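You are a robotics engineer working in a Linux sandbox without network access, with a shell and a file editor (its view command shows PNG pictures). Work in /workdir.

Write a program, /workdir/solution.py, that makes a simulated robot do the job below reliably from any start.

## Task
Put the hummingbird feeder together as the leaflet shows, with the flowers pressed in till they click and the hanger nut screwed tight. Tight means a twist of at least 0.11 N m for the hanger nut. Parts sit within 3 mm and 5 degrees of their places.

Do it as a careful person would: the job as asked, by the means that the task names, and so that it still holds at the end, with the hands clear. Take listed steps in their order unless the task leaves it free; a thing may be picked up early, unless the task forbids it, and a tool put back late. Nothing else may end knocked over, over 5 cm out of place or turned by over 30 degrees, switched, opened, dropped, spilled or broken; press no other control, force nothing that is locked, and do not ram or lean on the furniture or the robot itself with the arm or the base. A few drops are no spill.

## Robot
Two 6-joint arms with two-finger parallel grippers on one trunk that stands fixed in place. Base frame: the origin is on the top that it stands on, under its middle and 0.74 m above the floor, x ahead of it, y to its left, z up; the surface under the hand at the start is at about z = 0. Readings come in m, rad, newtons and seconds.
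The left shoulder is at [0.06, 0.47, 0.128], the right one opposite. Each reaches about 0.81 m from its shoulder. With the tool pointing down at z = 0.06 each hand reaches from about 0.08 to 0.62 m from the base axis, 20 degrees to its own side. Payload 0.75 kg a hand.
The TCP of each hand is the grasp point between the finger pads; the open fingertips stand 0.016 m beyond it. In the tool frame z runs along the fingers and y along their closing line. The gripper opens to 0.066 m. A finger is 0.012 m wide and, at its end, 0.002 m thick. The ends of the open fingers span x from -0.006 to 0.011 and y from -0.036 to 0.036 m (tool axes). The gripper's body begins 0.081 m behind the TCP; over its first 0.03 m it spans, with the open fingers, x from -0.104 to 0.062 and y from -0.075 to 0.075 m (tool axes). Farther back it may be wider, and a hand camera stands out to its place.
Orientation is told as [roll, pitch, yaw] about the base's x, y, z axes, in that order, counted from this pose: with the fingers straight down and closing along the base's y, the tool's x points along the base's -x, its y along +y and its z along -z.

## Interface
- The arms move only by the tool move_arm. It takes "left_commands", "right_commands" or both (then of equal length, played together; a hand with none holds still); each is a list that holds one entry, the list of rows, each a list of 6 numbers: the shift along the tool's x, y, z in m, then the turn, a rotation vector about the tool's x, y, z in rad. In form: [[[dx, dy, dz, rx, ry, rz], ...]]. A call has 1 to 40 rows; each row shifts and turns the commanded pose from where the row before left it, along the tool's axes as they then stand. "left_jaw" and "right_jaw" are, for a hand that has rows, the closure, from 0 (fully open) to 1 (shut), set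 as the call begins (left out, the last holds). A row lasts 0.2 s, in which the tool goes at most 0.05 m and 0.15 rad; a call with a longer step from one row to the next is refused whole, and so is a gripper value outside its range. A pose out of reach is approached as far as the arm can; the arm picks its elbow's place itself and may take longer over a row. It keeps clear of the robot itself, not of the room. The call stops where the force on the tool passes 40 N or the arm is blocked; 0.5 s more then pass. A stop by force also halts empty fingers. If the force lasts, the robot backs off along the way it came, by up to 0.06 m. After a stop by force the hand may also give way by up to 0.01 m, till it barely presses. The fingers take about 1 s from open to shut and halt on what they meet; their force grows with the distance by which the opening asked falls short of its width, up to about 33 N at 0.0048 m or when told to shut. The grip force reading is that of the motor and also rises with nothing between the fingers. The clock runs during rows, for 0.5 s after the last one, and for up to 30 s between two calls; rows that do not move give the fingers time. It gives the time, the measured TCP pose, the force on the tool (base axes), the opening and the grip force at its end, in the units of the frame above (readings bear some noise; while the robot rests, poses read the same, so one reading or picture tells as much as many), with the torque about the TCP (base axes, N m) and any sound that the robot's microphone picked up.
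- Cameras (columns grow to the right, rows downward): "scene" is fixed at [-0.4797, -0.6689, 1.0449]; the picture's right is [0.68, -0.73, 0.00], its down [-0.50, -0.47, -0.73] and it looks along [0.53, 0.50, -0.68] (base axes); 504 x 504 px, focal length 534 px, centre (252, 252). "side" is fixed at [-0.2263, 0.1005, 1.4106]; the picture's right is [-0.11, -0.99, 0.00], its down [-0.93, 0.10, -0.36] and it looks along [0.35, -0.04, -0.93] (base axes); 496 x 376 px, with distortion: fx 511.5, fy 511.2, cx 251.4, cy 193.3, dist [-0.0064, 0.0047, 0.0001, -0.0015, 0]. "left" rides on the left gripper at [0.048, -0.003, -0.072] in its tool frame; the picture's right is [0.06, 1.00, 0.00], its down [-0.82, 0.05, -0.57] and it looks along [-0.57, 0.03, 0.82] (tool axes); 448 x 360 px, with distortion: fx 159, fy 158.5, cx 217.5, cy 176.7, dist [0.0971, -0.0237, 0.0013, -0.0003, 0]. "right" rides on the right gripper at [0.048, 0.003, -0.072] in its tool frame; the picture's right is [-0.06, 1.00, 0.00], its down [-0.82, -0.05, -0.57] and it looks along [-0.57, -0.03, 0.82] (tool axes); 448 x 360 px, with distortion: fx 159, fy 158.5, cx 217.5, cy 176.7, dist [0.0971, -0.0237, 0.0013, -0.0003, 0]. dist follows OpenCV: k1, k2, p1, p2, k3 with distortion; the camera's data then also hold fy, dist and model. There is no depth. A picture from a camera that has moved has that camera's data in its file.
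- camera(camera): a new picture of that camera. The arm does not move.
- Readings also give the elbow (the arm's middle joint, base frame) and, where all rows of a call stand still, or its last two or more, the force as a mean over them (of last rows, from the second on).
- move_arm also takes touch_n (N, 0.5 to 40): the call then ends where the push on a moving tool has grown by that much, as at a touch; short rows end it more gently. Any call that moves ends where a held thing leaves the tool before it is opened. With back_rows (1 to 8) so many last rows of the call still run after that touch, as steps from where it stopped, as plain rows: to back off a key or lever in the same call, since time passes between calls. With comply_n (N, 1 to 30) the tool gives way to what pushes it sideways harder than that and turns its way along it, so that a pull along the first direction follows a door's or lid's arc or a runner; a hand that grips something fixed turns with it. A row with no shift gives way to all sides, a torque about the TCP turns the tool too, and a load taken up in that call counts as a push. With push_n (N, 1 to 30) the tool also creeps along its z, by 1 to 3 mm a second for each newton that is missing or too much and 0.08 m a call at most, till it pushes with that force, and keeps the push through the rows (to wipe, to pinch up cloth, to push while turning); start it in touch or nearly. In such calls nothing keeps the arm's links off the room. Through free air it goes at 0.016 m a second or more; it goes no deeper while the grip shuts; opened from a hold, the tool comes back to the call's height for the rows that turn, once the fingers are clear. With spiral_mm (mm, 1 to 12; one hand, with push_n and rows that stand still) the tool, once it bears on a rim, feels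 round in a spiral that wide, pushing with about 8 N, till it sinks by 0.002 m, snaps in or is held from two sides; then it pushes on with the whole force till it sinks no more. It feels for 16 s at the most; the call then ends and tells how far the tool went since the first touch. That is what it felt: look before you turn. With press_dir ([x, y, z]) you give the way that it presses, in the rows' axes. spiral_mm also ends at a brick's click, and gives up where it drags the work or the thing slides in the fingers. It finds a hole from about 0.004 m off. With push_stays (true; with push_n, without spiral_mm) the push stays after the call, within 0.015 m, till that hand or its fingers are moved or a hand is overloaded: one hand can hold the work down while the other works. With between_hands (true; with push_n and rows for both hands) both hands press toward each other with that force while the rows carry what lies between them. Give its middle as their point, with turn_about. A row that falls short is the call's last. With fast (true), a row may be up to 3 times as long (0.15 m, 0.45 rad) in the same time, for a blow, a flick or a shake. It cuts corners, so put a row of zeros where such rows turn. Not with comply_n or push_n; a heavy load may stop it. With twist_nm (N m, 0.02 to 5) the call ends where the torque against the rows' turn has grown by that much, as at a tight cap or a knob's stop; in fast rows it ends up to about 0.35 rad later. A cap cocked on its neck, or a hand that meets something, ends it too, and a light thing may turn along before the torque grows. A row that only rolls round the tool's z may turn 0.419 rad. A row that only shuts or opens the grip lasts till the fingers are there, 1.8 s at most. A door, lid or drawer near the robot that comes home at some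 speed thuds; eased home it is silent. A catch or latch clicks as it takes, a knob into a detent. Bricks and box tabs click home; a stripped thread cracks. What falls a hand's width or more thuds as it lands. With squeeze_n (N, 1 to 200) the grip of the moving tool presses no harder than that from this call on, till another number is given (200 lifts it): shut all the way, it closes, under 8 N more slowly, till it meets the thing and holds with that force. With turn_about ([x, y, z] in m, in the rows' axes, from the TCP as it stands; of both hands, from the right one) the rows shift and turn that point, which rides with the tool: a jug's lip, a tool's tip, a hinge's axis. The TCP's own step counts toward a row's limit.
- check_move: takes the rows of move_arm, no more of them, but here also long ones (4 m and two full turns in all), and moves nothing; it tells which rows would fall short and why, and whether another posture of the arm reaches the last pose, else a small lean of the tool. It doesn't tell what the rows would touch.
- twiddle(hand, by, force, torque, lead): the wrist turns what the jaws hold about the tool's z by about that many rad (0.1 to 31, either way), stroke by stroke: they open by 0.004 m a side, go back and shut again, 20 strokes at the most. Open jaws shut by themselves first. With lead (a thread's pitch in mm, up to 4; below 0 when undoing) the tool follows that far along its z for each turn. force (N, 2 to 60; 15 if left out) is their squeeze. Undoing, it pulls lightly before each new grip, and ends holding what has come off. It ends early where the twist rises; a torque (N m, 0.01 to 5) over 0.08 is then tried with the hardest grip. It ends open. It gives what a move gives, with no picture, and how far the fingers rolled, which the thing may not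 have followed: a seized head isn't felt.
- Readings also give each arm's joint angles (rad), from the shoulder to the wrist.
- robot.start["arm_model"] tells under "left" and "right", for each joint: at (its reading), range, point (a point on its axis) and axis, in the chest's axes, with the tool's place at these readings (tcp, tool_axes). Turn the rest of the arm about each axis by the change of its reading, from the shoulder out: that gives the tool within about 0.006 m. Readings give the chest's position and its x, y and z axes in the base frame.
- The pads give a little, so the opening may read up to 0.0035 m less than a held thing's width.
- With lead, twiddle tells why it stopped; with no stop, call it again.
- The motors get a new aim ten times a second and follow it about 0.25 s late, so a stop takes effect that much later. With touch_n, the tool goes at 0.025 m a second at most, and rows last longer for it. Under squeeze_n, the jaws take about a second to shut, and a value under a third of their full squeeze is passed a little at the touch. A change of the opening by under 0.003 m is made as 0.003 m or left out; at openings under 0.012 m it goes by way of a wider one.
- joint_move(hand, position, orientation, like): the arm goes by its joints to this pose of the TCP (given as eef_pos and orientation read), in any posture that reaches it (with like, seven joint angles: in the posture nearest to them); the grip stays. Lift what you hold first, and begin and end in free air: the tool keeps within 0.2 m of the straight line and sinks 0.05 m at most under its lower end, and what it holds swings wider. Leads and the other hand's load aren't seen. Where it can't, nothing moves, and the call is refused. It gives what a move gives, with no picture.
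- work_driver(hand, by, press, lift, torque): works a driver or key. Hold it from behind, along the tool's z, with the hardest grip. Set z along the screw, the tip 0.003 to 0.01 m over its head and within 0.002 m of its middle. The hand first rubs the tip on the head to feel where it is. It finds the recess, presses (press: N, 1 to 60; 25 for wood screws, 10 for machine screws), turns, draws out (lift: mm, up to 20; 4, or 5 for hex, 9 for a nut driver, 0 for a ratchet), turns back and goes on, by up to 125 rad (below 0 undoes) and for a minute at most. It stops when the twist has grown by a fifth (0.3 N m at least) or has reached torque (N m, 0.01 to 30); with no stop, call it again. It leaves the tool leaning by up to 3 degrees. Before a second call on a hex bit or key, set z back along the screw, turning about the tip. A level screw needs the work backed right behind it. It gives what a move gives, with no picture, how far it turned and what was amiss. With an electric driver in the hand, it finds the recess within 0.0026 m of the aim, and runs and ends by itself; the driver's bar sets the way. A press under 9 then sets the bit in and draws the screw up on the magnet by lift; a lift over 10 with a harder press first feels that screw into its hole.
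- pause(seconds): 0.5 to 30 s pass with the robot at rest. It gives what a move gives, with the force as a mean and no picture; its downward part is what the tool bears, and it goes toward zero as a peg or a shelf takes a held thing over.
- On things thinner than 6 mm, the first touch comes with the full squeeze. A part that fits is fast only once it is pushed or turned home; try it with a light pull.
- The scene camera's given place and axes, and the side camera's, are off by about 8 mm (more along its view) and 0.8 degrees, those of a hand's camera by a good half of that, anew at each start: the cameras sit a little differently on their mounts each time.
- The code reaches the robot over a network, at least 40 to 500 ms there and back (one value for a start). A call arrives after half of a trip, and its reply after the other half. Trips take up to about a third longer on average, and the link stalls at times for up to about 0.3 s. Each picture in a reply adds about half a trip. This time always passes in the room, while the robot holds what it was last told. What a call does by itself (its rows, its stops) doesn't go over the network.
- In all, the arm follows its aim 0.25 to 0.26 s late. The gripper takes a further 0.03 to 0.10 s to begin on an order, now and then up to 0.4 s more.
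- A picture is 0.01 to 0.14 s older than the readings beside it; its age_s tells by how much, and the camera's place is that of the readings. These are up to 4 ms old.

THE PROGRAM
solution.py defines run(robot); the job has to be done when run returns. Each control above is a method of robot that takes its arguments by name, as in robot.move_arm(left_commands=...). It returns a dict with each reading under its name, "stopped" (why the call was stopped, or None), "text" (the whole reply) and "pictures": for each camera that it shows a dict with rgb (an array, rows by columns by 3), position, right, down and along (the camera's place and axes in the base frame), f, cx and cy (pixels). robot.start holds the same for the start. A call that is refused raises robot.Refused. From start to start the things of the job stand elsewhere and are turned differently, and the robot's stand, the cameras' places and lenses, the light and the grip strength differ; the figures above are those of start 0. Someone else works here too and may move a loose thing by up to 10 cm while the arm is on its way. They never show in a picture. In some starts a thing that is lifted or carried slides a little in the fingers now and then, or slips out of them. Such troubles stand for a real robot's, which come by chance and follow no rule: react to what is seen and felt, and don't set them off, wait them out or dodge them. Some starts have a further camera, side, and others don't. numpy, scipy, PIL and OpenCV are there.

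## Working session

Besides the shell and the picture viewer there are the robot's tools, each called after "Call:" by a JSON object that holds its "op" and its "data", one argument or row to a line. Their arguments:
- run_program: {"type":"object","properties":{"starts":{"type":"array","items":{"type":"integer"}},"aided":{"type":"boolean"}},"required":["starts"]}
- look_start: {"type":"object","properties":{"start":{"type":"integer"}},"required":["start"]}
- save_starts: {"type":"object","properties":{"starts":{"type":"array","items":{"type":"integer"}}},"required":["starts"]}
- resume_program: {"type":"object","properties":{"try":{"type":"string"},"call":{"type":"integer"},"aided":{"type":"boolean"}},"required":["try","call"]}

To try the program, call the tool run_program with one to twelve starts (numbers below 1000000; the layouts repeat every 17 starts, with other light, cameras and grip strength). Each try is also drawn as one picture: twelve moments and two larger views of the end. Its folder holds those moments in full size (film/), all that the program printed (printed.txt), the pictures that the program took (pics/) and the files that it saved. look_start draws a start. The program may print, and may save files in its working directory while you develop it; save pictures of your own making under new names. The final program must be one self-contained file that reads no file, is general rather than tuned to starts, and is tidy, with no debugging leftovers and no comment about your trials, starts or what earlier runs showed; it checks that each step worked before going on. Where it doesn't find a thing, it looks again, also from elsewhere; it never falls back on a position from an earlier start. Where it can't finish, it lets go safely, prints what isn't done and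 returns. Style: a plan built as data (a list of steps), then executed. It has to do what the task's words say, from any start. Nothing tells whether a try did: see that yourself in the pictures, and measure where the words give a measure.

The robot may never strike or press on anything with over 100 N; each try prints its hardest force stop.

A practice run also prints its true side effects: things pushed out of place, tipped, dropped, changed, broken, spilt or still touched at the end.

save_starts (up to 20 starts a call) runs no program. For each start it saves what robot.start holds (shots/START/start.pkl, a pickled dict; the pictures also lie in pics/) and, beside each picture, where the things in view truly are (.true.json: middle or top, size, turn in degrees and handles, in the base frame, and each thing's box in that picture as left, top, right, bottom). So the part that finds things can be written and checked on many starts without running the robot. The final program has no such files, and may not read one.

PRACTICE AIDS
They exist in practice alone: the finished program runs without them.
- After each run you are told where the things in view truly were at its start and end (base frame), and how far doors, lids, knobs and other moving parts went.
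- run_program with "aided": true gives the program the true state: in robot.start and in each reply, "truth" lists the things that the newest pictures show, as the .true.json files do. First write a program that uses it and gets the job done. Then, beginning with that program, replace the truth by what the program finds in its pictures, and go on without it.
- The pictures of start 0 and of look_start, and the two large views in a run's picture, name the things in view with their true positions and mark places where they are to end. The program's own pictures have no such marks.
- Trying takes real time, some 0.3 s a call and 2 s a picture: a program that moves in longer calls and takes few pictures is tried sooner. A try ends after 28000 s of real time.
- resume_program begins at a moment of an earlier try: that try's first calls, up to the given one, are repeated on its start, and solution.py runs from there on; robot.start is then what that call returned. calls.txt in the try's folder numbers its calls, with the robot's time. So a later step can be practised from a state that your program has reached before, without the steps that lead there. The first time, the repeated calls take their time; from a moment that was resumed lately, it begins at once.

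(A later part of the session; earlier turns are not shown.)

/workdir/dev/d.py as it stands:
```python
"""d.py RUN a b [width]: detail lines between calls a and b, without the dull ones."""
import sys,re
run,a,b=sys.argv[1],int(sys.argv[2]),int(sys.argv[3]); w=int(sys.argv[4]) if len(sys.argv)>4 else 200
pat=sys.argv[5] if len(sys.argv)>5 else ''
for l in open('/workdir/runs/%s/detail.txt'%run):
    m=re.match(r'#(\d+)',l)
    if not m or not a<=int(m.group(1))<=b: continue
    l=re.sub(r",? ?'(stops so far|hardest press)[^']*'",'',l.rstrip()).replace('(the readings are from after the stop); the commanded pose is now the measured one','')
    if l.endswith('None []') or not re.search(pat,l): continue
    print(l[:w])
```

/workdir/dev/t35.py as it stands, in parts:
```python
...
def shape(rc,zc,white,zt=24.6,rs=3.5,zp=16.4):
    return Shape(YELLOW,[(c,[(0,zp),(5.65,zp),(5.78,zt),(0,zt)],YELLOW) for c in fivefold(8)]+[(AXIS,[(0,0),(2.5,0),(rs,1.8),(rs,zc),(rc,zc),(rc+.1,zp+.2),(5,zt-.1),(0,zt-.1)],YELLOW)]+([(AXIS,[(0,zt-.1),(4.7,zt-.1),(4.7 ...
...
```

Call:
{"op": "run_program", "data": {
  "starts": [177,182,183,184,185,186,187,188,189,190,191,194],
  "aided": true
}}

```text
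start 177: the program ran to its end; ended at 1489 s after 1105 calls; force stops 0; side effects: none; picture: runs/053_start177/film.png
truly, at the start (base frame, m): feeder basin middle [0.37, 0.02, 0.097], turned -95.0 degrees; feeder cover middle [0.439, 0.382, 0.014], turned -1.0 degrees; nectar tube middle [0.398, 0.229, 0.043], turned -170.0 degrees; tube stopper middle [0.269, 0.39, 0.009], turned -156.0 degrees; rain shade middle [0.457, -0.182, 0.021], turned 89.0 degrees; ant moat middle [0.275, -0.33, 0.011], turned 90.0 degrees; feeding flower middle [0.12, -0.224, 0.013], turned 36.0 degrees; feeding flower middle [0.269, -0.254, 0.013], turned -105.0 degrees; feeding flower middle [0.217, -0.392, 0.013], turned -69.0 degrees; feeding flower middle [0.207, -0.002, 0.013], turned -2.0 degrees; feeding flower middle [0.454, -0.316, 0.013], turned 66.0 degrees; hanger nut middle [0.346, -0.449, 0.014], turned -56.0 degrees; flower rack middle [0.202, -0.173, 0.011], turned -75.0 degrees; leaflet middle [0.644, 0.142, 0.133], turned -88.0 degrees
truly, at the end (base frame, m): feeder basin middle [0.355, 0.087, 0.097], turned 70.0 degrees; feeder cover middle [0.356, 0.086, 0.032], turned -145.0 degrees; nectar tube middle [0.356, 0.086, 0.073], turned 161.0 degrees; tube stopper middle [0.356, 0.086, 0.117], turned -55.0 degrees; rain shade middle [0.356, 0.086, 0.139], turned 70.0 degrees; ant moat middle [0.355, 0.085, 0.171], turned -105.0 degrees; feeding flower middle [0.327, 0.048, 0.033], turned 174.0 degrees; feeding flower middle [0.311, 0.102, 0.033], turned 37.0 degrees; feeding flower middle [0.383, 0.047, 0.033], turned -96.0 degrees; feeding flower middle [0.402, 0.1, 0.033], turned -127.0 degrees; feeding flower middle [0.357, 0.134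, 0.033], turned -123.0 degrees; hanger nut middle [0.355, 0.086, 0.2], turned -71.0 degrees
#70 Setback: the cover slipped out of the fingers
#218 Setback: the flower can't be got at
#387 Setback: the flower doesn't go in
The feeder is put together.

start 182: the program ran to its end; ended at 1274 s after 759 calls; force stops 0; side effects: none; picture: runs/053_start182/film.png
truly, at the start (base frame, m): feeder basin middle [0.4, 0.06, 0.097], turned -104.0 degrees; feeder cover middle [0.197, 0.31, 0.014], turned -155.0 degrees; nectar tube middle [0.224, 0.071, 0.043], turned 76.0 degrees; tube stopper middle [0.363, 0.341, 0.009], turned 127.0 degrees; rain shade middle [0.415, -0.203, 0.021], turned -41.0 degrees; ant moat middle [0.313, -0.451, 0.011], turned -22.0 degrees; feeding flower middle [0.244, 0.164, 0.013], turned -105.0 degrees; feeding flower middle [0.207, -0.016, 0.013], turned 67.0 degrees; feeding flower middle [0.241, -0.43, 0.013], turned -53.0 degrees; feeding flower middle [0.467, -0.358, 0.013], turned 51.0 degrees; feeding flower middle [0.325, -0.383, 0.013], turned -2.0 degrees; hanger nut middle [0.179, -0.204, 0.014], turned 167.0 degrees; flower rack middle [0.26, -0.185, 0.011], turned -90.0 degrees; leaflet middle [0.637, 0.261, 0.133], turned -89.0 degrees
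truly, at the end (base frame, m): feeder basin middle [0.361, 0.166, 0.047], turned 162.0 degrees; feeder cover middle [0.361, 0.164, 0.044], turned -24.0 degrees; nectar tube middle [0.224, 0.071, 0.043], turned 76.0 degrees; tube stopper middle [0.363, 0.341, 0.009], turned 127.0 degrees; rain shade middle [0.415, -0.203, 0.021], turned -41.0 degrees; ant moat middle [0.313, -0.451, 0.011], turned -22.0 degrees; feeding flower middle [0.398, 0.18, 0.018], turned 158.0 degrees; feeding flower middle [0.315, 0.173, 0.055], turned -39.0 degrees; feeding flower middle [0.169, -0.078, 0.013], turned -39.0 degrees; feeding flower middle [0.398, 0.135, 0.053], turned 162.0 degrees; feeding flower middle [0.365, 0.039, 0.009], turned -173.0 degrees; hanger nut middle [0.179, -0.204, 0.014], turned 167.0 degrees
#374 Setback: the flower doesn't go in
#469 Setback: the basin wasn't gripped
#507 Setback: the flower doesn't come over its place
#581 Setback: the basin isn't to be seen
#640 Setback: the basin isn't to be seen
#699 Setback: the basin isn't to be seen
#758 Setback: the basin isn't to be seen
Not done: press in flower 4 of 5; press in flower 5 of 5; put the tube into the collar; put the stopper into the tube; put the rain shade on; put the ant moat on; screw the hanger nut tight

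start 183: the program ran to its end; ended at 1081 s after 816 calls; force stops 0; side effects: none; picture: runs/053_start183/film.png
truly, at the start (base frame, m): feeder basin middle [0.336, -0.05, 0.097], turned -88.0 degrees; feeder cover middle [0.241, 0.206, 0.014], turned -178.0 degrees; nectar tube middle [0.371, 0.099, 0.043], turned -129.0 degrees; tube stopper middle [0.328, 0.406, 0.009], turned -105.0 degrees; rain shade middle [0.375, -0.288, 0.021], turned -172.0 degrees; ant moat middle [0.2, -0.508, 0.011], turned 71.0 degrees; feeding flower middle [0.204, -0.391, 0.013], turned -120.0 degrees; feeding flower middle [0.175, 0.014, 0.013], turned -40.0 degrees; feeding flower middle [0.383, -0.463, 0.013], turned -60.0 degrees; feeding flower middle [0.118, -0.357, 0.013], turned 74.0 degrees; feeding flower middle [0.269, -0.45, 0.013], turned -23.0 degrees; hanger nut middle [0.196, -0.088, 0.014], turned 96.0 degrees; leaflet middle [0.56, 0.065, 0.133], turned -89.0 degrees; flower rack middle [0.21, -0.235, 0.011], turned -90.0 degrees
truly, at the end (base frame, m): feeder basin middle [0.332, -0.075, 0.097], turned -165.0 degrees; feeder cover middle [0.334, -0.074, 0.032], turned -164.0 degrees; nectar tube middle [0.334, -0.075, 0.073], turned -172.0 degrees; tube stopper middle [0.334, -0.075, 0.117], turned -138.0 degrees; rain shade middle [0.333, -0.075, 0.139], turned -180.0 degrees; ant moat middle [0.333, -0.075, 0.171], turned -8.0 degrees; feeding flower middle [0.294, -0.101, 0.033], turned 120.0 degrees; feeding flower middle [0.382, -0.076, 0.033], turned -39.0 degrees; feeding flower middle [0.347, -0.121, 0.033], turned 167.0 degrees; feeding flower middle [0.351, -0.029, 0.033], turned 82.0 degrees; feeding flower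 middle [0.297, -0.045, 0.033], turned 57.0 degrees; hanger nut middle [0.333, -0.075, 0.2], turned -140.0 degrees; flower rack middle [0.21, -0.235, 0.011], turned -90.0 degrees
The feeder is put together.

start 184: the program ran to its end; ended at 1255 s after 861 calls; force stops 0; side effects: none; picture: runs/053_start184/film.png
truly, at the start (base frame, m): feeder basin middle [0.355, 0.059, 0.097], turned -90.0 degrees; feeder cover middle [0.249, 0.387, 0.014], turned -109.0 degrees; nectar tube middle [0.174, 0.105, 0.043], turned -93.0 degrees; tube stopper middle [0.175, 0.219, 0.009], turned -107.0 degrees; rain shade middle [0.414, -0.165, 0.021], turned -85.0 degrees; ant moat middle [0.443, -0.336, 0.011], turned 32.0 degrees; feeding flower middle [0.164, 0.038, 0.013], turned -19.0 degrees; feeding flower middle [0.483, -0.017, 0.013], turned -157.0 degrees; feeding flower middle [0.27, -0.357, 0.013], turned -131.0 degrees; feeding flower middle [0.367, -0.279, 0.013], turned 13.0 degrees; feeding flower middle [0.181, -0.026, 0.013], turned -131.0 degrees; hanger nut middle [0.049, -0.192, 0.014], turned -43.0 degrees; flower rack middle [0.26, -0.135, 0.011], turned -90.0 degrees; leaflet middle [0.601, 0.264, 0.133], turned -102.0 degrees
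truly, at the end (base frame, m): feeder basin middle [0.375, 0.118, 0.097], turned -172.0 degrees; feeder cover middle [0.377, 0.117, 0.032], turned -173.0 degrees; nectar tube middle [0.377, 0.118, 0.073], turned -82.0 degrees; tube stopper middle [0.376, 0.119, 0.117], turned -36.0 degrees; rain shade middle [0.376, 0.119, 0.139], turned -128.0 degrees; ant moat middle [0.376, 0.118, 0.171], turned 132.0 degrees; feeding flower middle [0.424, 0.108, 0.033], turned 14.0 degrees; feeding flower middle [0.344, 0.152, 0.033], turned 171.0 degrees; feeding flower middle [0.383, 0.07, 0.033], turned -142.0 degrees; feeding flower middle [0.333, 0.097, 0.033], turned -44.0 degrees; feeding flower middle [0.4, 0.159, 0.033], turned -104.0 degrees; hanger nut middle [0.376, 0.118, 0.2], turned -72.0 degrees
The feeder is put together.

start 185: the program ran to its end; ended at 1642 s after 924 calls; force stops 0; side effects: none; picture: runs/053_start185/film.png
truly, at the start (base frame, m): feeder basin middle [0.34, 0.128, 0.097], turned -98.0 degrees; feeder cover middle [0.372, 0.388, 0.014], turned -44.0 degrees; nectar tube middle [0.224, 0.394, 0.043], turned 136.0 degrees; tube stopper middle [0.116, 0.258, 0.009], turned 10.0 degrees; rain shade middle [0.582, -0.097, 0.021], turned 82.0 degrees; ant moat middle [0.43, -0.242, 0.011], turned 21.0 degrees; feeding flower middle [0.185, 0.149, 0.013], turned -66.0 degrees; feeding flower middle [0.167, -0.121, 0.013], turned -60.0 degrees; feeding flower middle [0.508, 0.023, 0.013], turned 10.0 degrees; feeding flower middle [0.314, -0.203, 0.013], turned -151.0 degrees; feeding flower middle [0.338, -0.143, 0.013], turned -158.0 degrees; hanger nut middle [0.101, -0.157, 0.014], turned 104.0 degrees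; flower rack middle [0.26, -0.085, 0.011], turned -90.0 degrees; leaflet middle [0.613, 0.328, 0.133], turned -89.0 degrees
truly, at the end (base frame, m): feeder basin middle [0.342, 0.131, 0.097], turned -35.0 degrees; feeder cover middle [0.342, 0.13, 0.032], turned -36.0 degrees; nectar tube middle [0.342, 0.13, 0.073], turned 149.0 degrees; tube stopper middle [0.342, 0.13, 0.117], turned 77.0 degrees; rain shade middle [0.342, 0.131, 0.139], turned 87.0 degrees; ant moat middle [0.342, 0.131, 0.171], turned -32.0 degrees; feeding flower middle [0.314, 0.169, 0.033], turned 100.0 degrees; feeding flower middle [0.37, 0.169, 0.033], turned -78.0 degrees; feeding flower middle [0.342, 0.082, 0.033], turned 163.0 degrees; feeding flower middle [0.297, 0.115, 0.033], turned 79.0 degrees; feeding flower middle [0.388, 0.116, 0.033], turned 114.0 degrees; hanger nut middle [0.341, 0.131, 0.2], turned -66.0 degrees
The feeder is put together.

start 186: the program ran to its end; ended at 1273 s after 951 calls; force stops 0; side effects: none; picture: runs/053_start186/film.png
truly, at the start (base frame, m): feeder basin middle [0.41, 0.121, 0.097], turned -94.0 degrees; feeder cover middle [0.241, 0.33, 0.014], turned 26.0 degrees; nectar tube middle [0.418, 0.279, 0.043], turned -121.0 degrees; tube stopper middle [0.442, 0.459, 0.009], turned -69.0 degrees; rain shade middle [0.5, -0.111, 0.021], turned 97.0 degrees; ant moat middle [0.14, -0.344, 0.011], turned -89.0 degrees; feeding flower middle [0.165, 0.159, 0.013], turned 173.0 degrees; feeding flower middle [0.265, 0.148, 0.013], turned -67.0 degrees; feeding flower middle [0.459, -0.265, 0.013], turned -125.0 degrees; feeding flower middle [0.277, -0.33, 0.013], turned 52.0 degrees; feeding flower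 middle [0.189, -0.061, 0.013], turned -173.0 degrees; hanger nut middle [0.39, -0.301, 0.014], turned -33.0 degrees; leaflet middle [0.629, 0.3, 0.133], turned -92.0 degrees
truly, at the end (base frame, m): feeder basin middle [0.408, 0.146, 0.097], turned -171.0 degrees; feeder cover middle [0.409, 0.145, 0.032], turned 117.0 degrees; nectar tube middle [0.41, 0.145, 0.073], turned -153.0 degrees; tube stopper middle [0.41, 0.146, 0.117], turned 72.0 degrees; rain shade middle [0.41, 0.146, 0.139], turned 84.0 degrees; ant moat middle [0.409, 0.146, 0.171], turned -173.0 degrees; feeding flower middle [0.457, 0.138, 0.033], turned -106.0 degrees; feeding flower middle [0.375, 0.179, 0.033], turned 173.0 degrees; feeding flower middle [0.366, 0.124, 0.033], turned -176.0 degrees; feeding flower middle [0.417, 0.098, 0.033], turned 29.0 degrees; feeding flower middle [0.431, 0.188, 0.033], turned 38.0 degrees; hanger nut middle [0.409, 0.147, 0.2], turned -63.0 degrees
The feeder is put together.

start 187: the program ran to its end; ended at 1188 s after 924 calls; force stops 0; side effects: none; picture: runs/053_start187/film.png
truly, at the start (base frame, m): feeder basin middle [0.361, 0.019, 0.097], turned -89.0 degrees; feeder cover middle [0.384, 0.259, 0.014], turned -126.0 degrees; nectar tube middle [0.229, 0.282, 0.043], turned -33.0 degrees; tube stopper middle [0.214, 0.419, 0.009], turned 100.0 degrees; rain shade middle [0.513, -0.276, 0.021], turned 132.0 degrees; ant moat middle [0.167, -0.239, 0.011], turned 109.0 degrees; feeding flower middle [0.18, -0.147, 0.013], turned 135.0 degrees; feeding flower middle [0.17, -0.326, 0.013], turned -78.0 degrees; feeding flower middle [0.365, -0.368, 0.013], turned -115.0 degrees; feeding flower middle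 [0.504, -0.061, 0.013], turned -59.0 degrees; feeding flower middle [0.322, -0.294, 0.013], turned -163.0 degrees; hanger nut middle [0.278, -0.418, 0.014], turned -64.0 degrees; flower rack middle [0.26, -0.185, 0.011], turned -90.0 degrees; leaflet middle [0.628, 0.24, 0.133], turned -93.0 degrees
truly, at the end (base frame, m): feeder basin middle [0.357, 0.088, 0.097], turned -166.0 degrees; feeder cover middle [0.358, 0.087, 0.032], turned -92.0 degrees; nectar tube middle [0.358, 0.086, 0.073], turned -26.0 degrees; tube stopper middle [0.358, 0.087, 0.117], turned -158.0 degrees; rain shade middle [0.358, 0.087, 0.139], turned 140.0 degrees; ant moat middle [0.358, 0.087, 0.171], turned -154.0 degrees; feeding flower middle [0.406, 0.085, 0.033], turned 69.0 degrees; feeding flower middle [0.372, 0.04, 0.033], turned -132.0 degrees; feeding flower middle [0.321, 0.116, 0.033], turned -2.0 degrees; feeding flower middle [0.375, 0.132, 0.033], turned -166.0 degrees; feeding flower middle [0.319, 0.06, 0.033], turned 83.0 degrees; hanger nut middle [0.358, 0.088, 0.2], turned 112.0 degrees
#67 Setback: the left arm was stopped on its way
The feeder is put together.

start 188: the program ran to its end; ended at 1393 s after 795 calls; force stops 0; side effects: none; picture: runs/053_start188/film.png
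truly, at the start (base frame, m): feeder basin middle [0.355, -0.141, 0.097], turned -90.0 degrees; feeder cover middle [0.373, 0.092, 0.014], turned -126.0 degrees; nectar tube middle [0.183, 0.058, 0.043], turned -111.0 degrees; tube stopper middle [0.205, 0.238, 0.009], turned -110.0 degrees; rain shade middle [0.524, -0.349, 0.021], turned -91.0 degrees; ant moat middle [0.361, -0.496, 0.011], turned 85.0 degrees; feeding flower middle [0.172, -0.094, 0.013], turned 96.0 degrees; feeding flower middle [0.42, -0.521, 0.013], turned 0.0 degrees; feeding flower middle [0.465, -0.476, 0.013], turned 167.0 degrees; feeding flower middle [0.478, -0.231, 0.013], turned 109.0 degrees; feeding flower middle [0.345, -0.298, 0.013], turned -17.0 degrees; hanger nut middle [0.076, -0.239, 0.014], turned -168.0 degrees; flower rack middle [0.248, -0.341, 0.011], turned -89.0 degrees; leaflet middle [0.657, 0.032, 0.133], turned -91.0 degrees
truly, at the end (base frame, m): feeder basin middle [0.356, -0.142, 0.097], turned -97.0 degrees; feeder cover middle [0.356, -0.141, 0.032], turned -172.0 degrees; nectar tube middle [0.356, -0.142, 0.073], turned -128.0 degrees; tube stopper middle [0.357, -0.142, 0.117], turned -34.0 degrees; rain shade middle [0.357, -0.142, 0.139], turned -87.0 degrees; ant moat middle [0.356, -0.141, 0.171], turned 129.0 degrees; feeding flower middle [0.363, -0.189, 0.033], turned 76.0 degrees; feeding flower middle [0.313, -0.162, 0.033], turned 156.0 degrees; feeding flower middle [0.403, -0.149, 0.033], turned -106.0 degrees; feeding flower middle [0.322, -0.107, 0.033], turned 73.0 degrees; feeding flower middle [0.378, -0.099, 0.033], turned 14.0 degrees; hanger nut middle [0.356, -0.141, 0.2], turned -153.0 degrees; flower rack middle [0.248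, -0.341, 0.011], turned -89.0 degrees
The feeder is put together.

start 189: the program ran to its end; ended at 1238 s after 911 calls; force stops 0; side effects: none; picture: runs/053_start189/film.png
truly, at the start (base frame, m): feeder basin middle [0.287, 0.017, 0.097], turned -161.0 degrees; feeder cover middle [0.219, 0.345, 0.014], turned 105.0 degrees; nectar tube middle [0.16, 0.188, 0.043], turned -91.0 degrees; tube stopper middle [0.401, 0.265, 0.009], turned 75.0 degrees; rain shade middle [0.373, -0.202, 0.021], turned -177.0 degrees; ant moat middle [0.038, -0.301, 0.011], turned 105.0 degrees; feeding flower middle [0.302, -0.409, 0.013], turned -107.0 degrees; feeding flower middle [0.321, -0.49, 0.013], turned -35.0 degrees; feeding flower middle [0.122, -0.247, 0.013], turned -5.0 degrees; feeding flower middle [0.11, -0.328, 0.013], turned 92.0 degrees; feeding flower middle [0.251, -0.498, 0.013], turned 71.0 degrees; hanger nut middle [0.238, -0.442, 0.014], turned -28.0 degrees; leaflet middle [0.595, 0.149, 0.133], turned -87.0 degrees; flower rack middle [0.21, -0.235, 0.011], turned -90.0 degrees
truly, at the end (base frame, m): feeder basin middle [0.28, 0.058, 0.097], turned -16.0 degrees; feeder cover middle [0.278, 0.059, 0.032], turned -87.0 degrees; nectar tube middle [0.278, 0.058, 0.073], turned -77.0 degrees; tube stopper middle [0.278, 0.058, 0.117], turned 26.0 degrees; rain shade middle [0.279, 0.057, 0.139], turned 172.0 degrees; ant moat middle [0.279, 0.058, 0.171], turned -2.0 degrees; feeding flower middle [0.295, 0.014, 0.033], turned 156.0 degrees; feeding flower middle [0.241, 0.028, 0.033], turned 156.0 degrees; feeding flower middle [0.326, 0.061, 0.033], turned 76.0 degrees; feeding flower middle [0.291,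 0.105, 0.033], turned 64.0 degrees; feeding flower middle [0.238, 0.085, 0.033], turned -178.0 degrees; hanger nut middle [0.279, 0.058, 0.2], turned -79.0 degrees
The feeder is put together.

start 190: the program ran to its end; ended at 1209 s after 857 calls; force stops 0; side effects: none; picture: runs/053_start190/film.png
truly, at the start (base frame, m): feeder basin middle [0.394, -0.064, 0.097], turned -75.0 degrees; feeder cover middle [0.167, 0.26, 0.014], turned -112.0 degrees; nectar tube middle [0.344, 0.299, 0.043], turned -81.0 degrees; tube stopper middle [0.355, 0.139, 0.009], turned 0.0 degrees; rain shade middle [0.53, -0.296, 0.021], turned -103.0 degrees; ant moat middle [0.063, -0.231, 0.011], turned 80.0 degrees; feeding flower middle [0.31, -0.394, 0.013], turned 168.0 degrees; feeding flower middle [0.321, -0.524, 0.013], turned -73.0 degrees; feeding flower middle [0.47, -0.444, 0.013], turned -168.0 degrees; feeding flower middle [0.205, -0.186, 0.013], turned 91.0 degrees; feeding flower middle [0.342, -0.327, 0.013], turned -167.0 degrees; hanger nut middle [0.412, -0.507, 0.014], turned -11.0 degrees; flower rack middle [0.26, -0.285, 0.011], turned -90.0 degrees; leaflet middle [0.651, 0.091, 0.133], turned -87.0 degrees
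truly, at the end (base frame, m): feeder basin middle [0.401, -0.138, 0.097], turned 64.0 degrees; feeder cover middle [0.401, -0.14, 0.032], turned -153.0 degrees; nectar tube middle [0.402, -0.14, 0.073], turned -8.0 degrees; tube stopper middle [0.401, -0.139, 0.117], turned 52.0 degrees; rain shade middle [0.4, -0.139, 0.139], turned -99.0 degrees; ant moat middle [0.401, -0.139, 0.171], turned -24.0 degrees; feeding flower middle [0.448, -0.133, 0.033], turned -147.0 degrees; feeding flower middle [0.358, -0.118, 0.033], turned 31.0 degrees; feeding flower middle [0.367, -0.174, 0.033], turned -18.0 degrees; feeding flower middle [0.423, -0.183, 0.033], turned 33.0 degrees; feeding flower middle [0.409, -0.093, 0.033], turned -172.0 degrees; hanger nut middle [0.4, -0.139, 0.2], turned -155.0 degrees; flower rack middle [0.26, -0.285, 0.011], turned -90.0 degrees
#342 Setback: the left arm was stopped on its way
#571 Setback: the nut slipped out of the fingers
The feeder is put together.

start 191: the program ran to its end; ended at 1117 s after 846 calls; force stops 0; side effects: none; picture: runs/053_start191/film.png
truly, at the start (base frame, m): feeder basin middle [0.267, 0.026, 0.097], turned -89.0 degrees; feeder cover middle [0.205, 0.286, 0.014], turned 9.0 degrees; nectar tube middle [0.226, 0.453, 0.043], turned 165.0 degrees; tube stopper middle [0.344, 0.294, 0.009], turned -90.0 degrees; rain shade middle [0.558, -0.24, 0.021], turned -175.0 degrees; ant moat middle [0.435, -0.453, 0.011], turned 94.0 degrees; feeding flower middle [0.111, -0.286, 0.013], turned -57.0 degrees; feeding flower middle [0.136, -0.054, 0.013], turned 146.0 degrees; feeding flower middle [0.257, -0.14, 0.013], turned 54.0 degrees; feeding flower middle [0.196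, -0.452, 0.013], turned -114.0 degrees; feeding flower middle [0.397, -0.14, 0.013], turned -94.0 degrees; hanger nut middle [0.303, -0.381, 0.014], turned -46.0 degrees; leaflet middle [0.539, 0.147, 0.133], turned -88.0 degrees; flower rack middle [0.287, -0.223, 0.011], turned -99.0 degrees
truly, at the end (base frame, m): feeder basin middle [0.269, 0.021, 0.097], turned -105.0 degrees; feeder cover middle [0.27, 0.022, 0.032], turned 112.0 degrees; nectar tube middle [0.27, 0.021, 0.073], turned 148.0 degrees; tube stopper middle [0.269, 0.021, 0.117], turned 156.0 degrees; rain shade middle [0.269, 0.021, 0.139], turned -170.0 degrees; ant moat middle [0.27, 0.021, 0.171], turned -179.0 degrees; feeding flower middle [0.239, 0.058, 0.033], turned 56.0 degrees; feeding flower middle [0.295, 0.062, 0.033], turned 140.0 degrees; feeding flower middle [0.226, 0.004, 0.033], turned 98.0 degrees; feeding flower middle [0.317, 0.01, 0.033], turned -169.0 degrees; feeding flower middle [0.273, -0.026, 0.033], turned 22.0 degrees; hanger nut middle [0.269, 0.022, 0.2], turned 97.0 degrees; flower rack middle [0.287, -0.223, 0.011], turned -99.0 degrees
The feeder is put together.

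start 194: the program ran to its end; ended at 1184 s after 844 calls; force stops 0; side effects: none; picture: runs/053_start194/film.png
truly, at the start (base frame, m): feeder basin middle [0.37, 0.02, 0.097], turned -95.0 degrees; feeder cover middle [0.439, 0.382, 0.014], turned -1.0 degrees; nectar tube middle [0.398, 0.229, 0.043], turned -171.0 degrees; tube stopper middle [0.269, 0.39, 0.009], turned -156.0 degrees; rain shade middle [0.457, -0.182, 0.021], turned 89.0 degrees; ant moat middle [0.275, -0.33, 0.011], turned 90.0 degrees; feeding flower middle [0.12, -0.224, 0.013], turned 36.0 degrees; feeding flower middle [0.269, -0.254, 0.013], turned -105.0 degrees; feeding flower middle [0.217, -0.392, 0.013], turned -69.0 degrees; feeding flower middle [0.207, -0.002, 0.013], turned -2.0 degrees; feeding flower middle [0.454, -0.316, 0.013], turned 66.0 degrees; hanger nut middle [0.345, -0.45, 0.014], turned -56.0 degrees; flower rack middle [0.202, -0.173, 0.011], turned -75.0 degrees; leaflet middle [0.644, 0.142, 0.133], turned -88.0 degrees
truly, at the end (base frame, m): feeder basin middle [0.357, 0.095, 0.097], turned -175.0 degrees; feeder cover middle [0.358, 0.095, 0.032], turned -106.0 degrees; nectar tube middle [0.358, 0.095, 0.073], turned 170.0 degrees; tube stopper middle [0.358, 0.096, 0.117], turned -73.0 degrees; rain shade middle [0.358, 0.095, 0.139], turned 82.0 degrees; ant moat middle [0.358, 0.095, 0.171], turned 9.0 degrees; feeding flower middle [0.385, 0.135, 0.033], turned 160.0 degrees; feeding flower middle [0.313, 0.078, 0.033], turned 80.0 degrees; feeding flower middle [0.36, 0.047, 0.033], turned -121.0 degrees; feeding flower middle [0.404, 0.082, 0.033], turned -52.0 degrees; feeding flower middle [0.329, 0.133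, 0.033], turned -161.0 degrees; hanger nut middle [0.358, 0.095, 0.2], turned 115.0 degrees
The feeder is put together.
```

View /workdir/runs/053_start182/film.png

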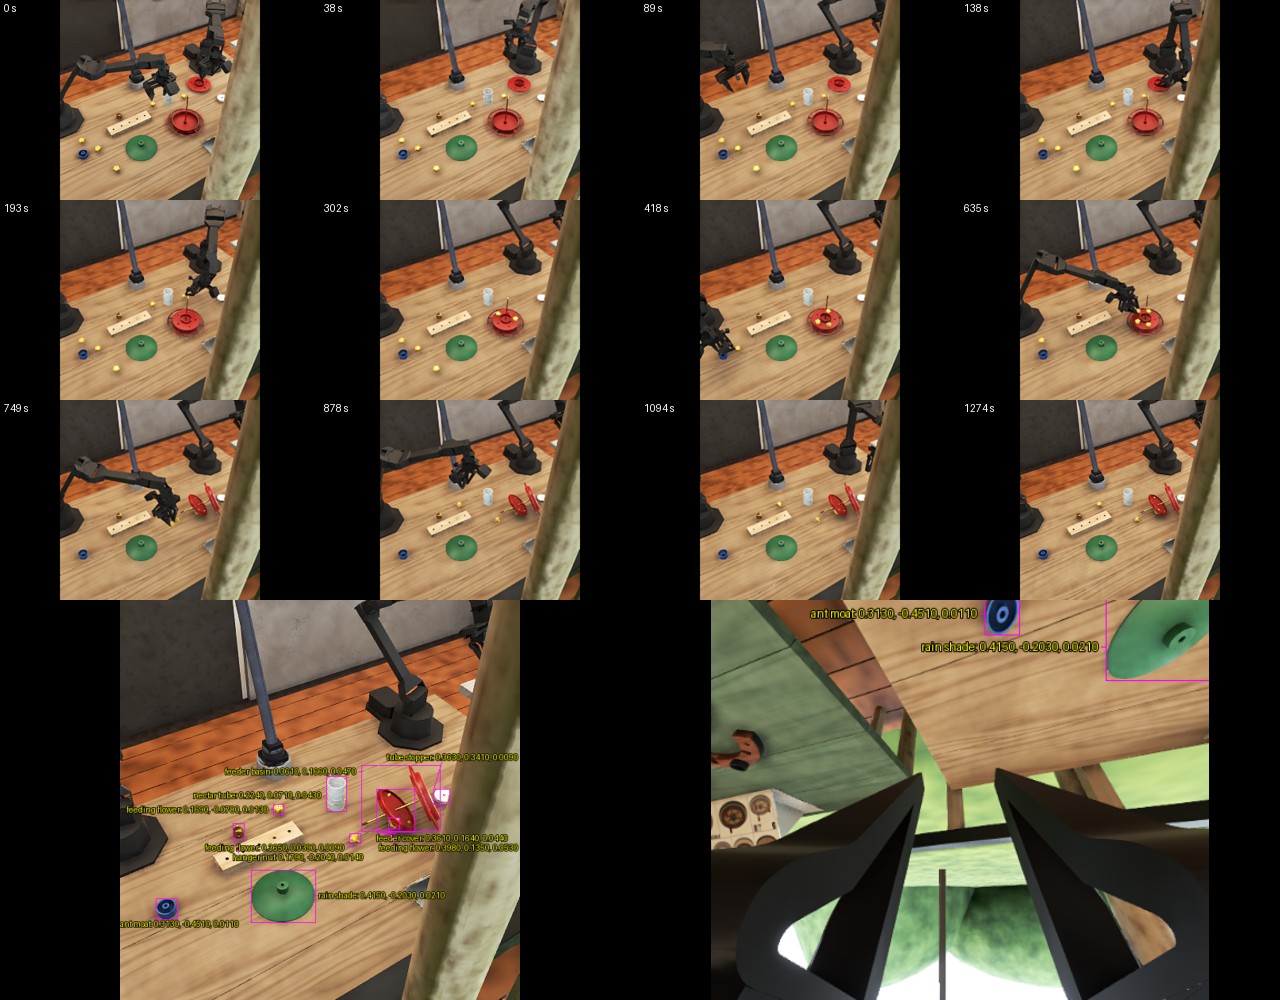

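```bash
cd /workdir/dev; python3 d.py 053_start182 320 520 210 | cut -c1-230
```

```text
#320   PECK flower aim [ 1.5  1.  10.1] got [2.  2.7 9.2] False F [-2.8, -5.8, 3.7]
#323 look right w25.5 ba0.82 co0.77 fl0.83 fl0.80 fl0.98 fl0.95 MISS fl? flower@right p[-6.7  0.7 33. ] tilt 0.6 az 149 spin 23.5 sup 0.83/1.00 TRUE [353, 49, 52] foot 0.038 tilt 8
#334   PECK flower aim [ 1.5  0.  10. ] got [1.7 0.7 8.3] False F [-1.6, -5.7, 7.3]
#342   PECK flower aim [ 1.  -1.5 10. ] got [ 1.1 -1.1  8.5] False F [-3.2, -5.9, 5.9]
#348   PECK flower aim [-0.5 -2.  10. ] got [-0.  -3.   8.8] False F [-2.2, -4.5, 5.9]
#351 look right w25.1 ba0.86 co0.71 fl0.84 fl0.73 fl1.00 fl0.96 MISS fl? flower@right p[-6.8  0.6 32.9] tilt 1.0 az 47 spin 23.7 sup 0.84/0.90 TRUE [348, 43, 49] foot 0.034 tilt 10
#358   PECK flower aim [ 2.  -0.5 10.2] got [2.  1.4 9. ] False F [-2.7, -5.7, 5.0]
#364   PECK flower aim [ 2.  -1.5 10.2] got [ 2.1 -2.3  8.5] False F [-0.1, -0.7, 4.6]
#371   PECK flower aim [ 2.  -0.5 10.2] got [3.  0.3 7.5] False F [-2.2, -4.7, 5.7]
#374 look right w25.1 ba0.87 co0.73 fl0.80 fl0.86 fl0.97 fl0.92 MISS fl? flower@right p[-7.   0.6 33. ] tilt 0.4 az 83 spin 24.0 sup 0.80/0.93 TRUE [351, 47, 50] foot 0.035 tilt 11
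#374 SETBACK the flower doesn't go in ['plant', 'descend', 'enter']
#377 look right w25.1 ba0.76 co0.75 tu0.86 fl0.89 fl0.92 fl0.87 fl0.82 MISS fl? flower@right p[-7.4  0.5 33.6] tilt 0.5 az 99 spin 24.2 sup 0.89/1.00 TRUE [351, 47, 95] foot 0.08 tilt 11
#380 look right w25.1 fl0.88 MISS fl? flower@right p[-7.   0.6 32.4] tilt 1.2 az -107 spin 24.2 sup 0.88/0.82 TRUE [128, -133, 66] foot 0.051 tilt 11
#387 look right w37.2 fl0.72 nu0.75 MISS fl?
#387 PUT flower@table p[ 128.8 -136.7    2.1] tilt 60.3 az -97 spin 34.8 sup 0.72/1.00 TRUE [133, -144, 9] foot -0.012 tilt 59
#391 look right w47.1 fl0.94 MISS fl?
#391 APPROACH flower@table p[ 128.9 -136.6    2.2] tilt 60.2 az -96 spin -33.4 sup 0.94/1.00 TRUE [133, -144, 9] foot -0.012 tilt 59 right pitch -24 final True q [ 1.35 -0.24  2.47  0.09  0.44 -0.2 ]
#397 look right w25.5 ba0.71 fl0.96 nu0.62 MISS fl? flower@right p[-6.5  3.2 30. ] tilt 59.4 az -86 spin 12.8 sup 0.96/0.87 TRUE [132, -143, 56] foot 0.035 tilt 60
#400 look right w25.5 ba0.70 co0.85 fl0.92 fl0.94 fl0.99 fl0.97 MISS fl? flower@right p[-6.2  3.3 31.2] tilt 0.8 az -162 spin 13.0 sup 0.92/0.90 TRUE [348, 16, 64] foot 0.049 tilt 10
#404 look right w25.5 ba0.79 co0.83 fl0.87 fl0.87 fl0.94 fl0.92 MISS fl? flower@right p[-5.9  3.5 32.2] tilt 1.3 az -167 spin 13.0 sup 0.87/0.92 TRUE [352, 45, 59] foot 0.045 tilt 10
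#413   PECK flower aim [ 0.  0. 12.] got [0.4 0.3 8.8] False F [0.6, -0.2, 10.4]
#419   PECK flower aim [-0.5 -0.5  9.5] got [ 1.1 -0.3  8.3] False F [-3.1, -6.8, 5.1]
#424   PECK flower aim [-1.5  0.   9.5] got [-1.7  0.8  8.7] False F [-0.6, -1.8, 5.5]
#427 look right w25.5 ba0.72 co0.73 fl0.84 fl0.80 fl0.98 fl0.92 MISS fl? flower@right p[-6.3  3.3 32.3] tilt 0.8 az -36 spin 13.1 sup 0.84/0.98 TRUE [346, 48, 51] foot 0.035 tilt 13
#433   PECK flower aim [-0.5 -1.5  9.5] got [ 0.7 -1.7  8.6] False F [-2.5, -6.5, 6.3]
#440   PECK flower aim [-1.5 -1.   9.5] got [-1.1 -1.1  8.5] False F [-1.3, -4.3, 6.1]
#447   PECK flower aim [1.5 1.5 9.5] got [2.  2.2 3. ] True F [2.1, 1.8, 1.1]
#451   press 7 True [349.6  37.2  18.2] F [0.9, 4.8, 10.1]
#452   t=645.5 move_arm None ['heard: thud']
#452   press 12 True [341.3  20.4  -9.9] F [-0.7, -1.8, 1.1]
#453   press 0 True [340.5  19.  -10.7] F [-0.8, -1.7, -0.8]
#457 look right w37.6 tu0.91 MISS fl,fl?
#457 LEFT flower@cover p[ 14.9  45.7 -29.9] tilt 0.0 az -93 spin 35.0 sup None TRUE [365, 39, 9] foot -0.012 tilt 60
#462 look left w26.6 sh0.97 tu1.00 MISS fl,fl,fl?
#462 APPROACH basin@table p[396.1  51.9   0. ] tilt 0.0 az -27 spin 3.2 sup None TRUE [361, 166, 47] foot -0.095 tilt 116 left pitch 54 final Shift(by=array([0.035 , 0.0606, 0.    ]), spin=0) q [-0.57  0.17  1.
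#469 look left w17.1 sh0.97 tu1.00 MISS fl,fl,fl?
#469 SETBACK the basin wasn't gripped ['plant', 'bring', 'g', 'move_feeder', 'grip']
#473 look right w37.6 sh0.97 mo0.89 fl0.91 nu0.74 MISS fl,fl
#476 look right w47.5 mo0.79 fl1.00 MISS fl,fl
#476 APPROACH flower@table p[ 228.4 -436.7   -0. ] tilt 0.3 az 107 spin 17.9 sup 1.00/1.00 TRUE [241, -430, 13] foot 0.0 tilt 0 right pitch 18 final True q [ 0.35 -0.16  2.33 -0.1   1.23 -0.15]
#482 look right w25.5 fl0.85 MISS fl,fl flower@right p[-2.7 -0.4 31.4] tilt 0.1 az -137 spin -23.9 sup 0.85/0.84 TRUE [241, -429, 59] foot 0.047 tilt 1
#486 look right w25.5 tu0.84 fl0.91 MISS fl,fl flower@right p[-2.5 -0.2 31.5] tilt 0.4 az 130 spin -24.0 sup 0.91/0.82 TRUE [335, 73, 64] foot 0.051 tilt 1
#490 look right w25.1 sh0.99 fl0.99 nu0.90 MISS ba,co,fl,fl,fl,fl flower@right p[-2.6 -0.2 31.6] tilt 0.3 az 37 spin -25.1 sup 0.99/0.76 TRUE [401, -97, 116] foot 0.103 tilt 2
#493 look right w25.1 sh0.95 fl0.74 fl0.75 MISS ba,co,fl,fl,fl flower@right p[-2.6 -0.3 31.7] tilt 0.2 az 153 spin -25.6 sup 0.75/0.86 TRUE [373, 25, 118] foot 0.106 tilt 1
#497 look right w25.1 sh0.95 fl0.57 fl0.95 nu0.90 MISS ba,co,fl,fl,fl flower@right p[-2.5 -0.2 31.6] tilt 0.6 az 55 spin -26.0 sup 0.95/0.84 TRUE [453, -64, 116] foot 0.103 tilt 2
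#501 look right w24.7 sh0.94 tu0.96 fl0.87 MISS ba,co,fl,fl,fl,fl,nu flower@right p[-2.5 -0.2 31.6] tilt 0.2 az -3 spin -26.4 sup 0.87/0.88 TRUE [327, 64, 117] foot 0.104 tilt 2
#504 look right w24.7 sh0.99 tu0.75 fl0.58 fl0.87 nu0.75 MISS ba,co,fl,fl,fl flower@right p[-2.6 -0.2 31.9] tilt 0.0 az 179 spin -26.8 sup 0.87/0.87 TRUE [338, -103, 121] foot 0.108 tilt 2
#507 look right w24.3 sh1.00 tu0.86 fl0.95 MISS ba,co,fl,fl,fl flower@right p[-2.9 -0.2 32.9] tilt 0.2 az 71 spin -27.2 sup 0.95/0.84 TRUE [304, 10, 116] foot 0.103 tilt 2
#507 SETBACK the flower doesn't come over its place ['plant', 'bring', 'carry']
#509 look right w24.3 sh1.00 tu0.97 fl0.96 MISS ba,co,fl,fl,fl flower@right p[-3.1 -0.3 33.6] tilt 0.2 az 61 spin -27.6 sup 0.96/0.83 TRUE [303, 10, 116] foot 0.103 tilt 2
#513 look right w24.3 fl0.83 nu0.77 MISS ba,co,fl,fl,fl flower@right p[-3.5 -0.3 34.8] tilt 0.2 az 80 spin -28.2 sup 0.83/0.85 TRUE [168, -79, 58] foot 0.045 tilt 1
#520 look right w37.6 fl1.00 nu0.77 MISS ba,co,fl,fl,fl
#520 PUT flower@table p[160.5 -79.2  -0. ] tilt 0.1 az 83 spin 31.1 sup 1.00/1.00 TRUE [169, -78, 13] foot 0.0 tilt 0
```

```bash
cd /workdir/dev; cat t83.py | head -20; python3 d.py 053_start182 225 320 230 | cut -c1-230 | grep -v "press\|STEP" | tail -22; python3 - <<'E'
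import cv2,numpy as np,glob
fs=[glob.glob('/workdir/runs/053_start182/v%04d_*.jpg'%n)[0] for n in (397,404,427,323)]
ims=[cv2.imread(f) for f in fs]; print(ims[0].shape)
h,w=ims[0].shape[:2]
ims=[cv2.resize(im[int(.15*h):int(.65*h),int(.25*w):int(.75*w)],(640,514)) for im in ims]
cv2.imwrite('/tmp/a.png',np.vstack([np.hstack(ims[:2]),np.hstack(ims[2:])]))
E
```

```text
from sn import *
import sys
run=sys.argv[1]; L=[x for x in read_log(run) if not isinstance(x[2],str)]
for n in range(int(sys.argv[2]),int(sys.argv[3])):
    name,kw,r=L[n]; tr=r.get('truth') or []
    h=[k for k in kw if k.endswith('commands')]; h=h[0][:-9] if h else None
    cov=[o for o in tr if o['name']=='feeder cover']
    if not h or not cov: continue
    c=cov[0]; f=min((o for o in tr if 'flower' in o['name']),key=lambda o:np.linalg.norm(np.subtract(o['centre'],r[h+'_eef_pos'])))
    d=np.subtract(f['centre'],c['centre'])
    print(n,np.round(np.array(r[h+'_eef_pos'])*1e3,1),r[h+'_force'],'flower',np.int32(np.array(f['centre'])*1e3+.5),'foot',f['foot_top_z'][0],'t',f['tilt'],'r %.1f az %.1f'%(np.linalg.norm(d[:2])*1e3,(azimuth(d)/DEG-c['yaw']+36)%72-36),'cover t',c['tilt'])
#225   PECK flower aim [-1.  -0.5 12.9] got [-0.9 -0.8  4.8] True F [-3.0, -3.2, 0.9]
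#229   t=362.7 move_arm None ['heard: snap']
#234 look right w37.6 ba0.76 co0.88 sh0.95 tu0.95 fl0.92 fl0.82 fl0.81 MISS fl?
#234 LEFT flower@cover p[-38.7 -28.2   0.9] tilt 0.1 az 8 spin 9.8 sup 0.92/1.00 TRUE [404, 14, 33] foot 0.02 tilt 0
#238 look left w26.6 ba0.59 co0.86 sh0.95 tu1.00 fl0.62 fl0.85 fl0.91 MISS fl?
#238 APPROACH basin@table p[398.7  51.9  -0.4] tilt 0.0 az 171 spin 2.8 sup 0.59/0.66 TRUE [401, 60, 97] foot 0.0 tilt 0 left pitch -18 final Shift(by=array([0., 0., 0.]), spin=1.2566370614359172) q [-0.84  0.43  0.98 -0.08  1.49 
#249 look left w4.6 ba0.72 co0.85 sh0.99 fl0.56 fl0.81 fl0.94 MISS fl? basin@left p[ 62.2  -0.3 189.6] tilt 0.8 az -31 spin 23.4 sup 0.72/0.62 TRUE [400, 60, 117] foot 0.018 tilt 1
#257 look left w16.7 ba0.60 co0.88 sh1.00 fl0.57 fl0.81 fl0.91 MISS fl?
#257 PUT basin@table p[396.1  51.9   0. ] tilt 0.0 az 4 spin 3.4 sup 0.60/0.63 TRUE [398, 61, 97] foot 0.0 tilt 0
#257 MOVED FEEDER [0. 0. 0.] 72 basin@table p[396.1  51.9   0. ] tilt 0.0 az 4 spin 3.4 sup 0.60/0.63 TRUE [398, 61, 97] foot 0.0 tilt 0
#261 look right w47.9 mo0.95 fl0.98 MISS fl?
#261 APPROACH flower@table p[ 313.8 -391.1   -0.1] tilt 0.4 az -168 spin -4.1 sup 0.98/1.00 TRUE [325, -383, 13] foot 0.0 tilt 0 right pitch 30 final True q [-0.14 -0.09  2.34  0.55  1.03  1.06]
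#267 look right w25.5 sh0.90 mo0.97 fl0.84 MISS fl? flower@right p[-6.6  1.  31.8] tilt 1.4 az -127 spin 23.1 sup 0.84/1.00 TRUE [326, -382, 60] foot 0.047 tilt 1
#271 look right w25.5 ba0.71 co0.77 sh0.79 fl0.84 fl0.91 fl0.86 fl0.93 MISS fl? flower@right p[-6.4  0.7 32.7] tilt 0.6 az -176 spin 23.1 sup 0.84/1.00 TRUE [359, 18, 66] foot 0.053 tilt 2
#274 look right w25.5 ba0.77 co0.82 fl0.88 fl0.85 fl0.96 fl0.93 MISS fl? flower@right p[-6.4  0.7 32.7] tilt 0.2 az -24 spin 23.2 sup 0.88/1.00 TRUE [349, 46, 59] foot 0.045 tilt 3
#280   PECK flower aim [ 0.  0. 12.] got [-0.7  1.1  9.2] False F [-1.0, -1.0, 4.9]
#284   PECK flower aim [ 0.5 -0.5  9.5] got [-0.9 -3.1  9.3] False F [-0.9, -0.2, 5.0]
#292   PECK flower aim [ 0.5 -0.5  9.5] got [-0.3  1.   9.4] False F [0.6, 1.3, 10.3]
#295 look right w25.5 ba0.89 co0.77 fl0.88 fl0.86 fl0.96 fl0.91 MISS fl? flower@right p[-6.4  0.7 32.7] tilt 0.3 az 136 spin 23.2 sup 0.88/0.92 TRUE [350, 48, 50] foot 0.036 tilt 5
#303   PECK flower aim [ 0.5 -0.5 10.1] got [ 0.2 -0.1  9.2] False F [-3.7, -6.5, 5.1]
#311   PECK flower aim [ 1.  -0.5 10.1] got [ 0.8 -1.   9.3] False F [-3.3, -8.0, 4.8]
#320   PECK flower aim [ 1.5  1.  10.1] got [2.  2.7 9.2] False F [-2.8, -5.8, 3.7]
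(720, 896, 3)
```

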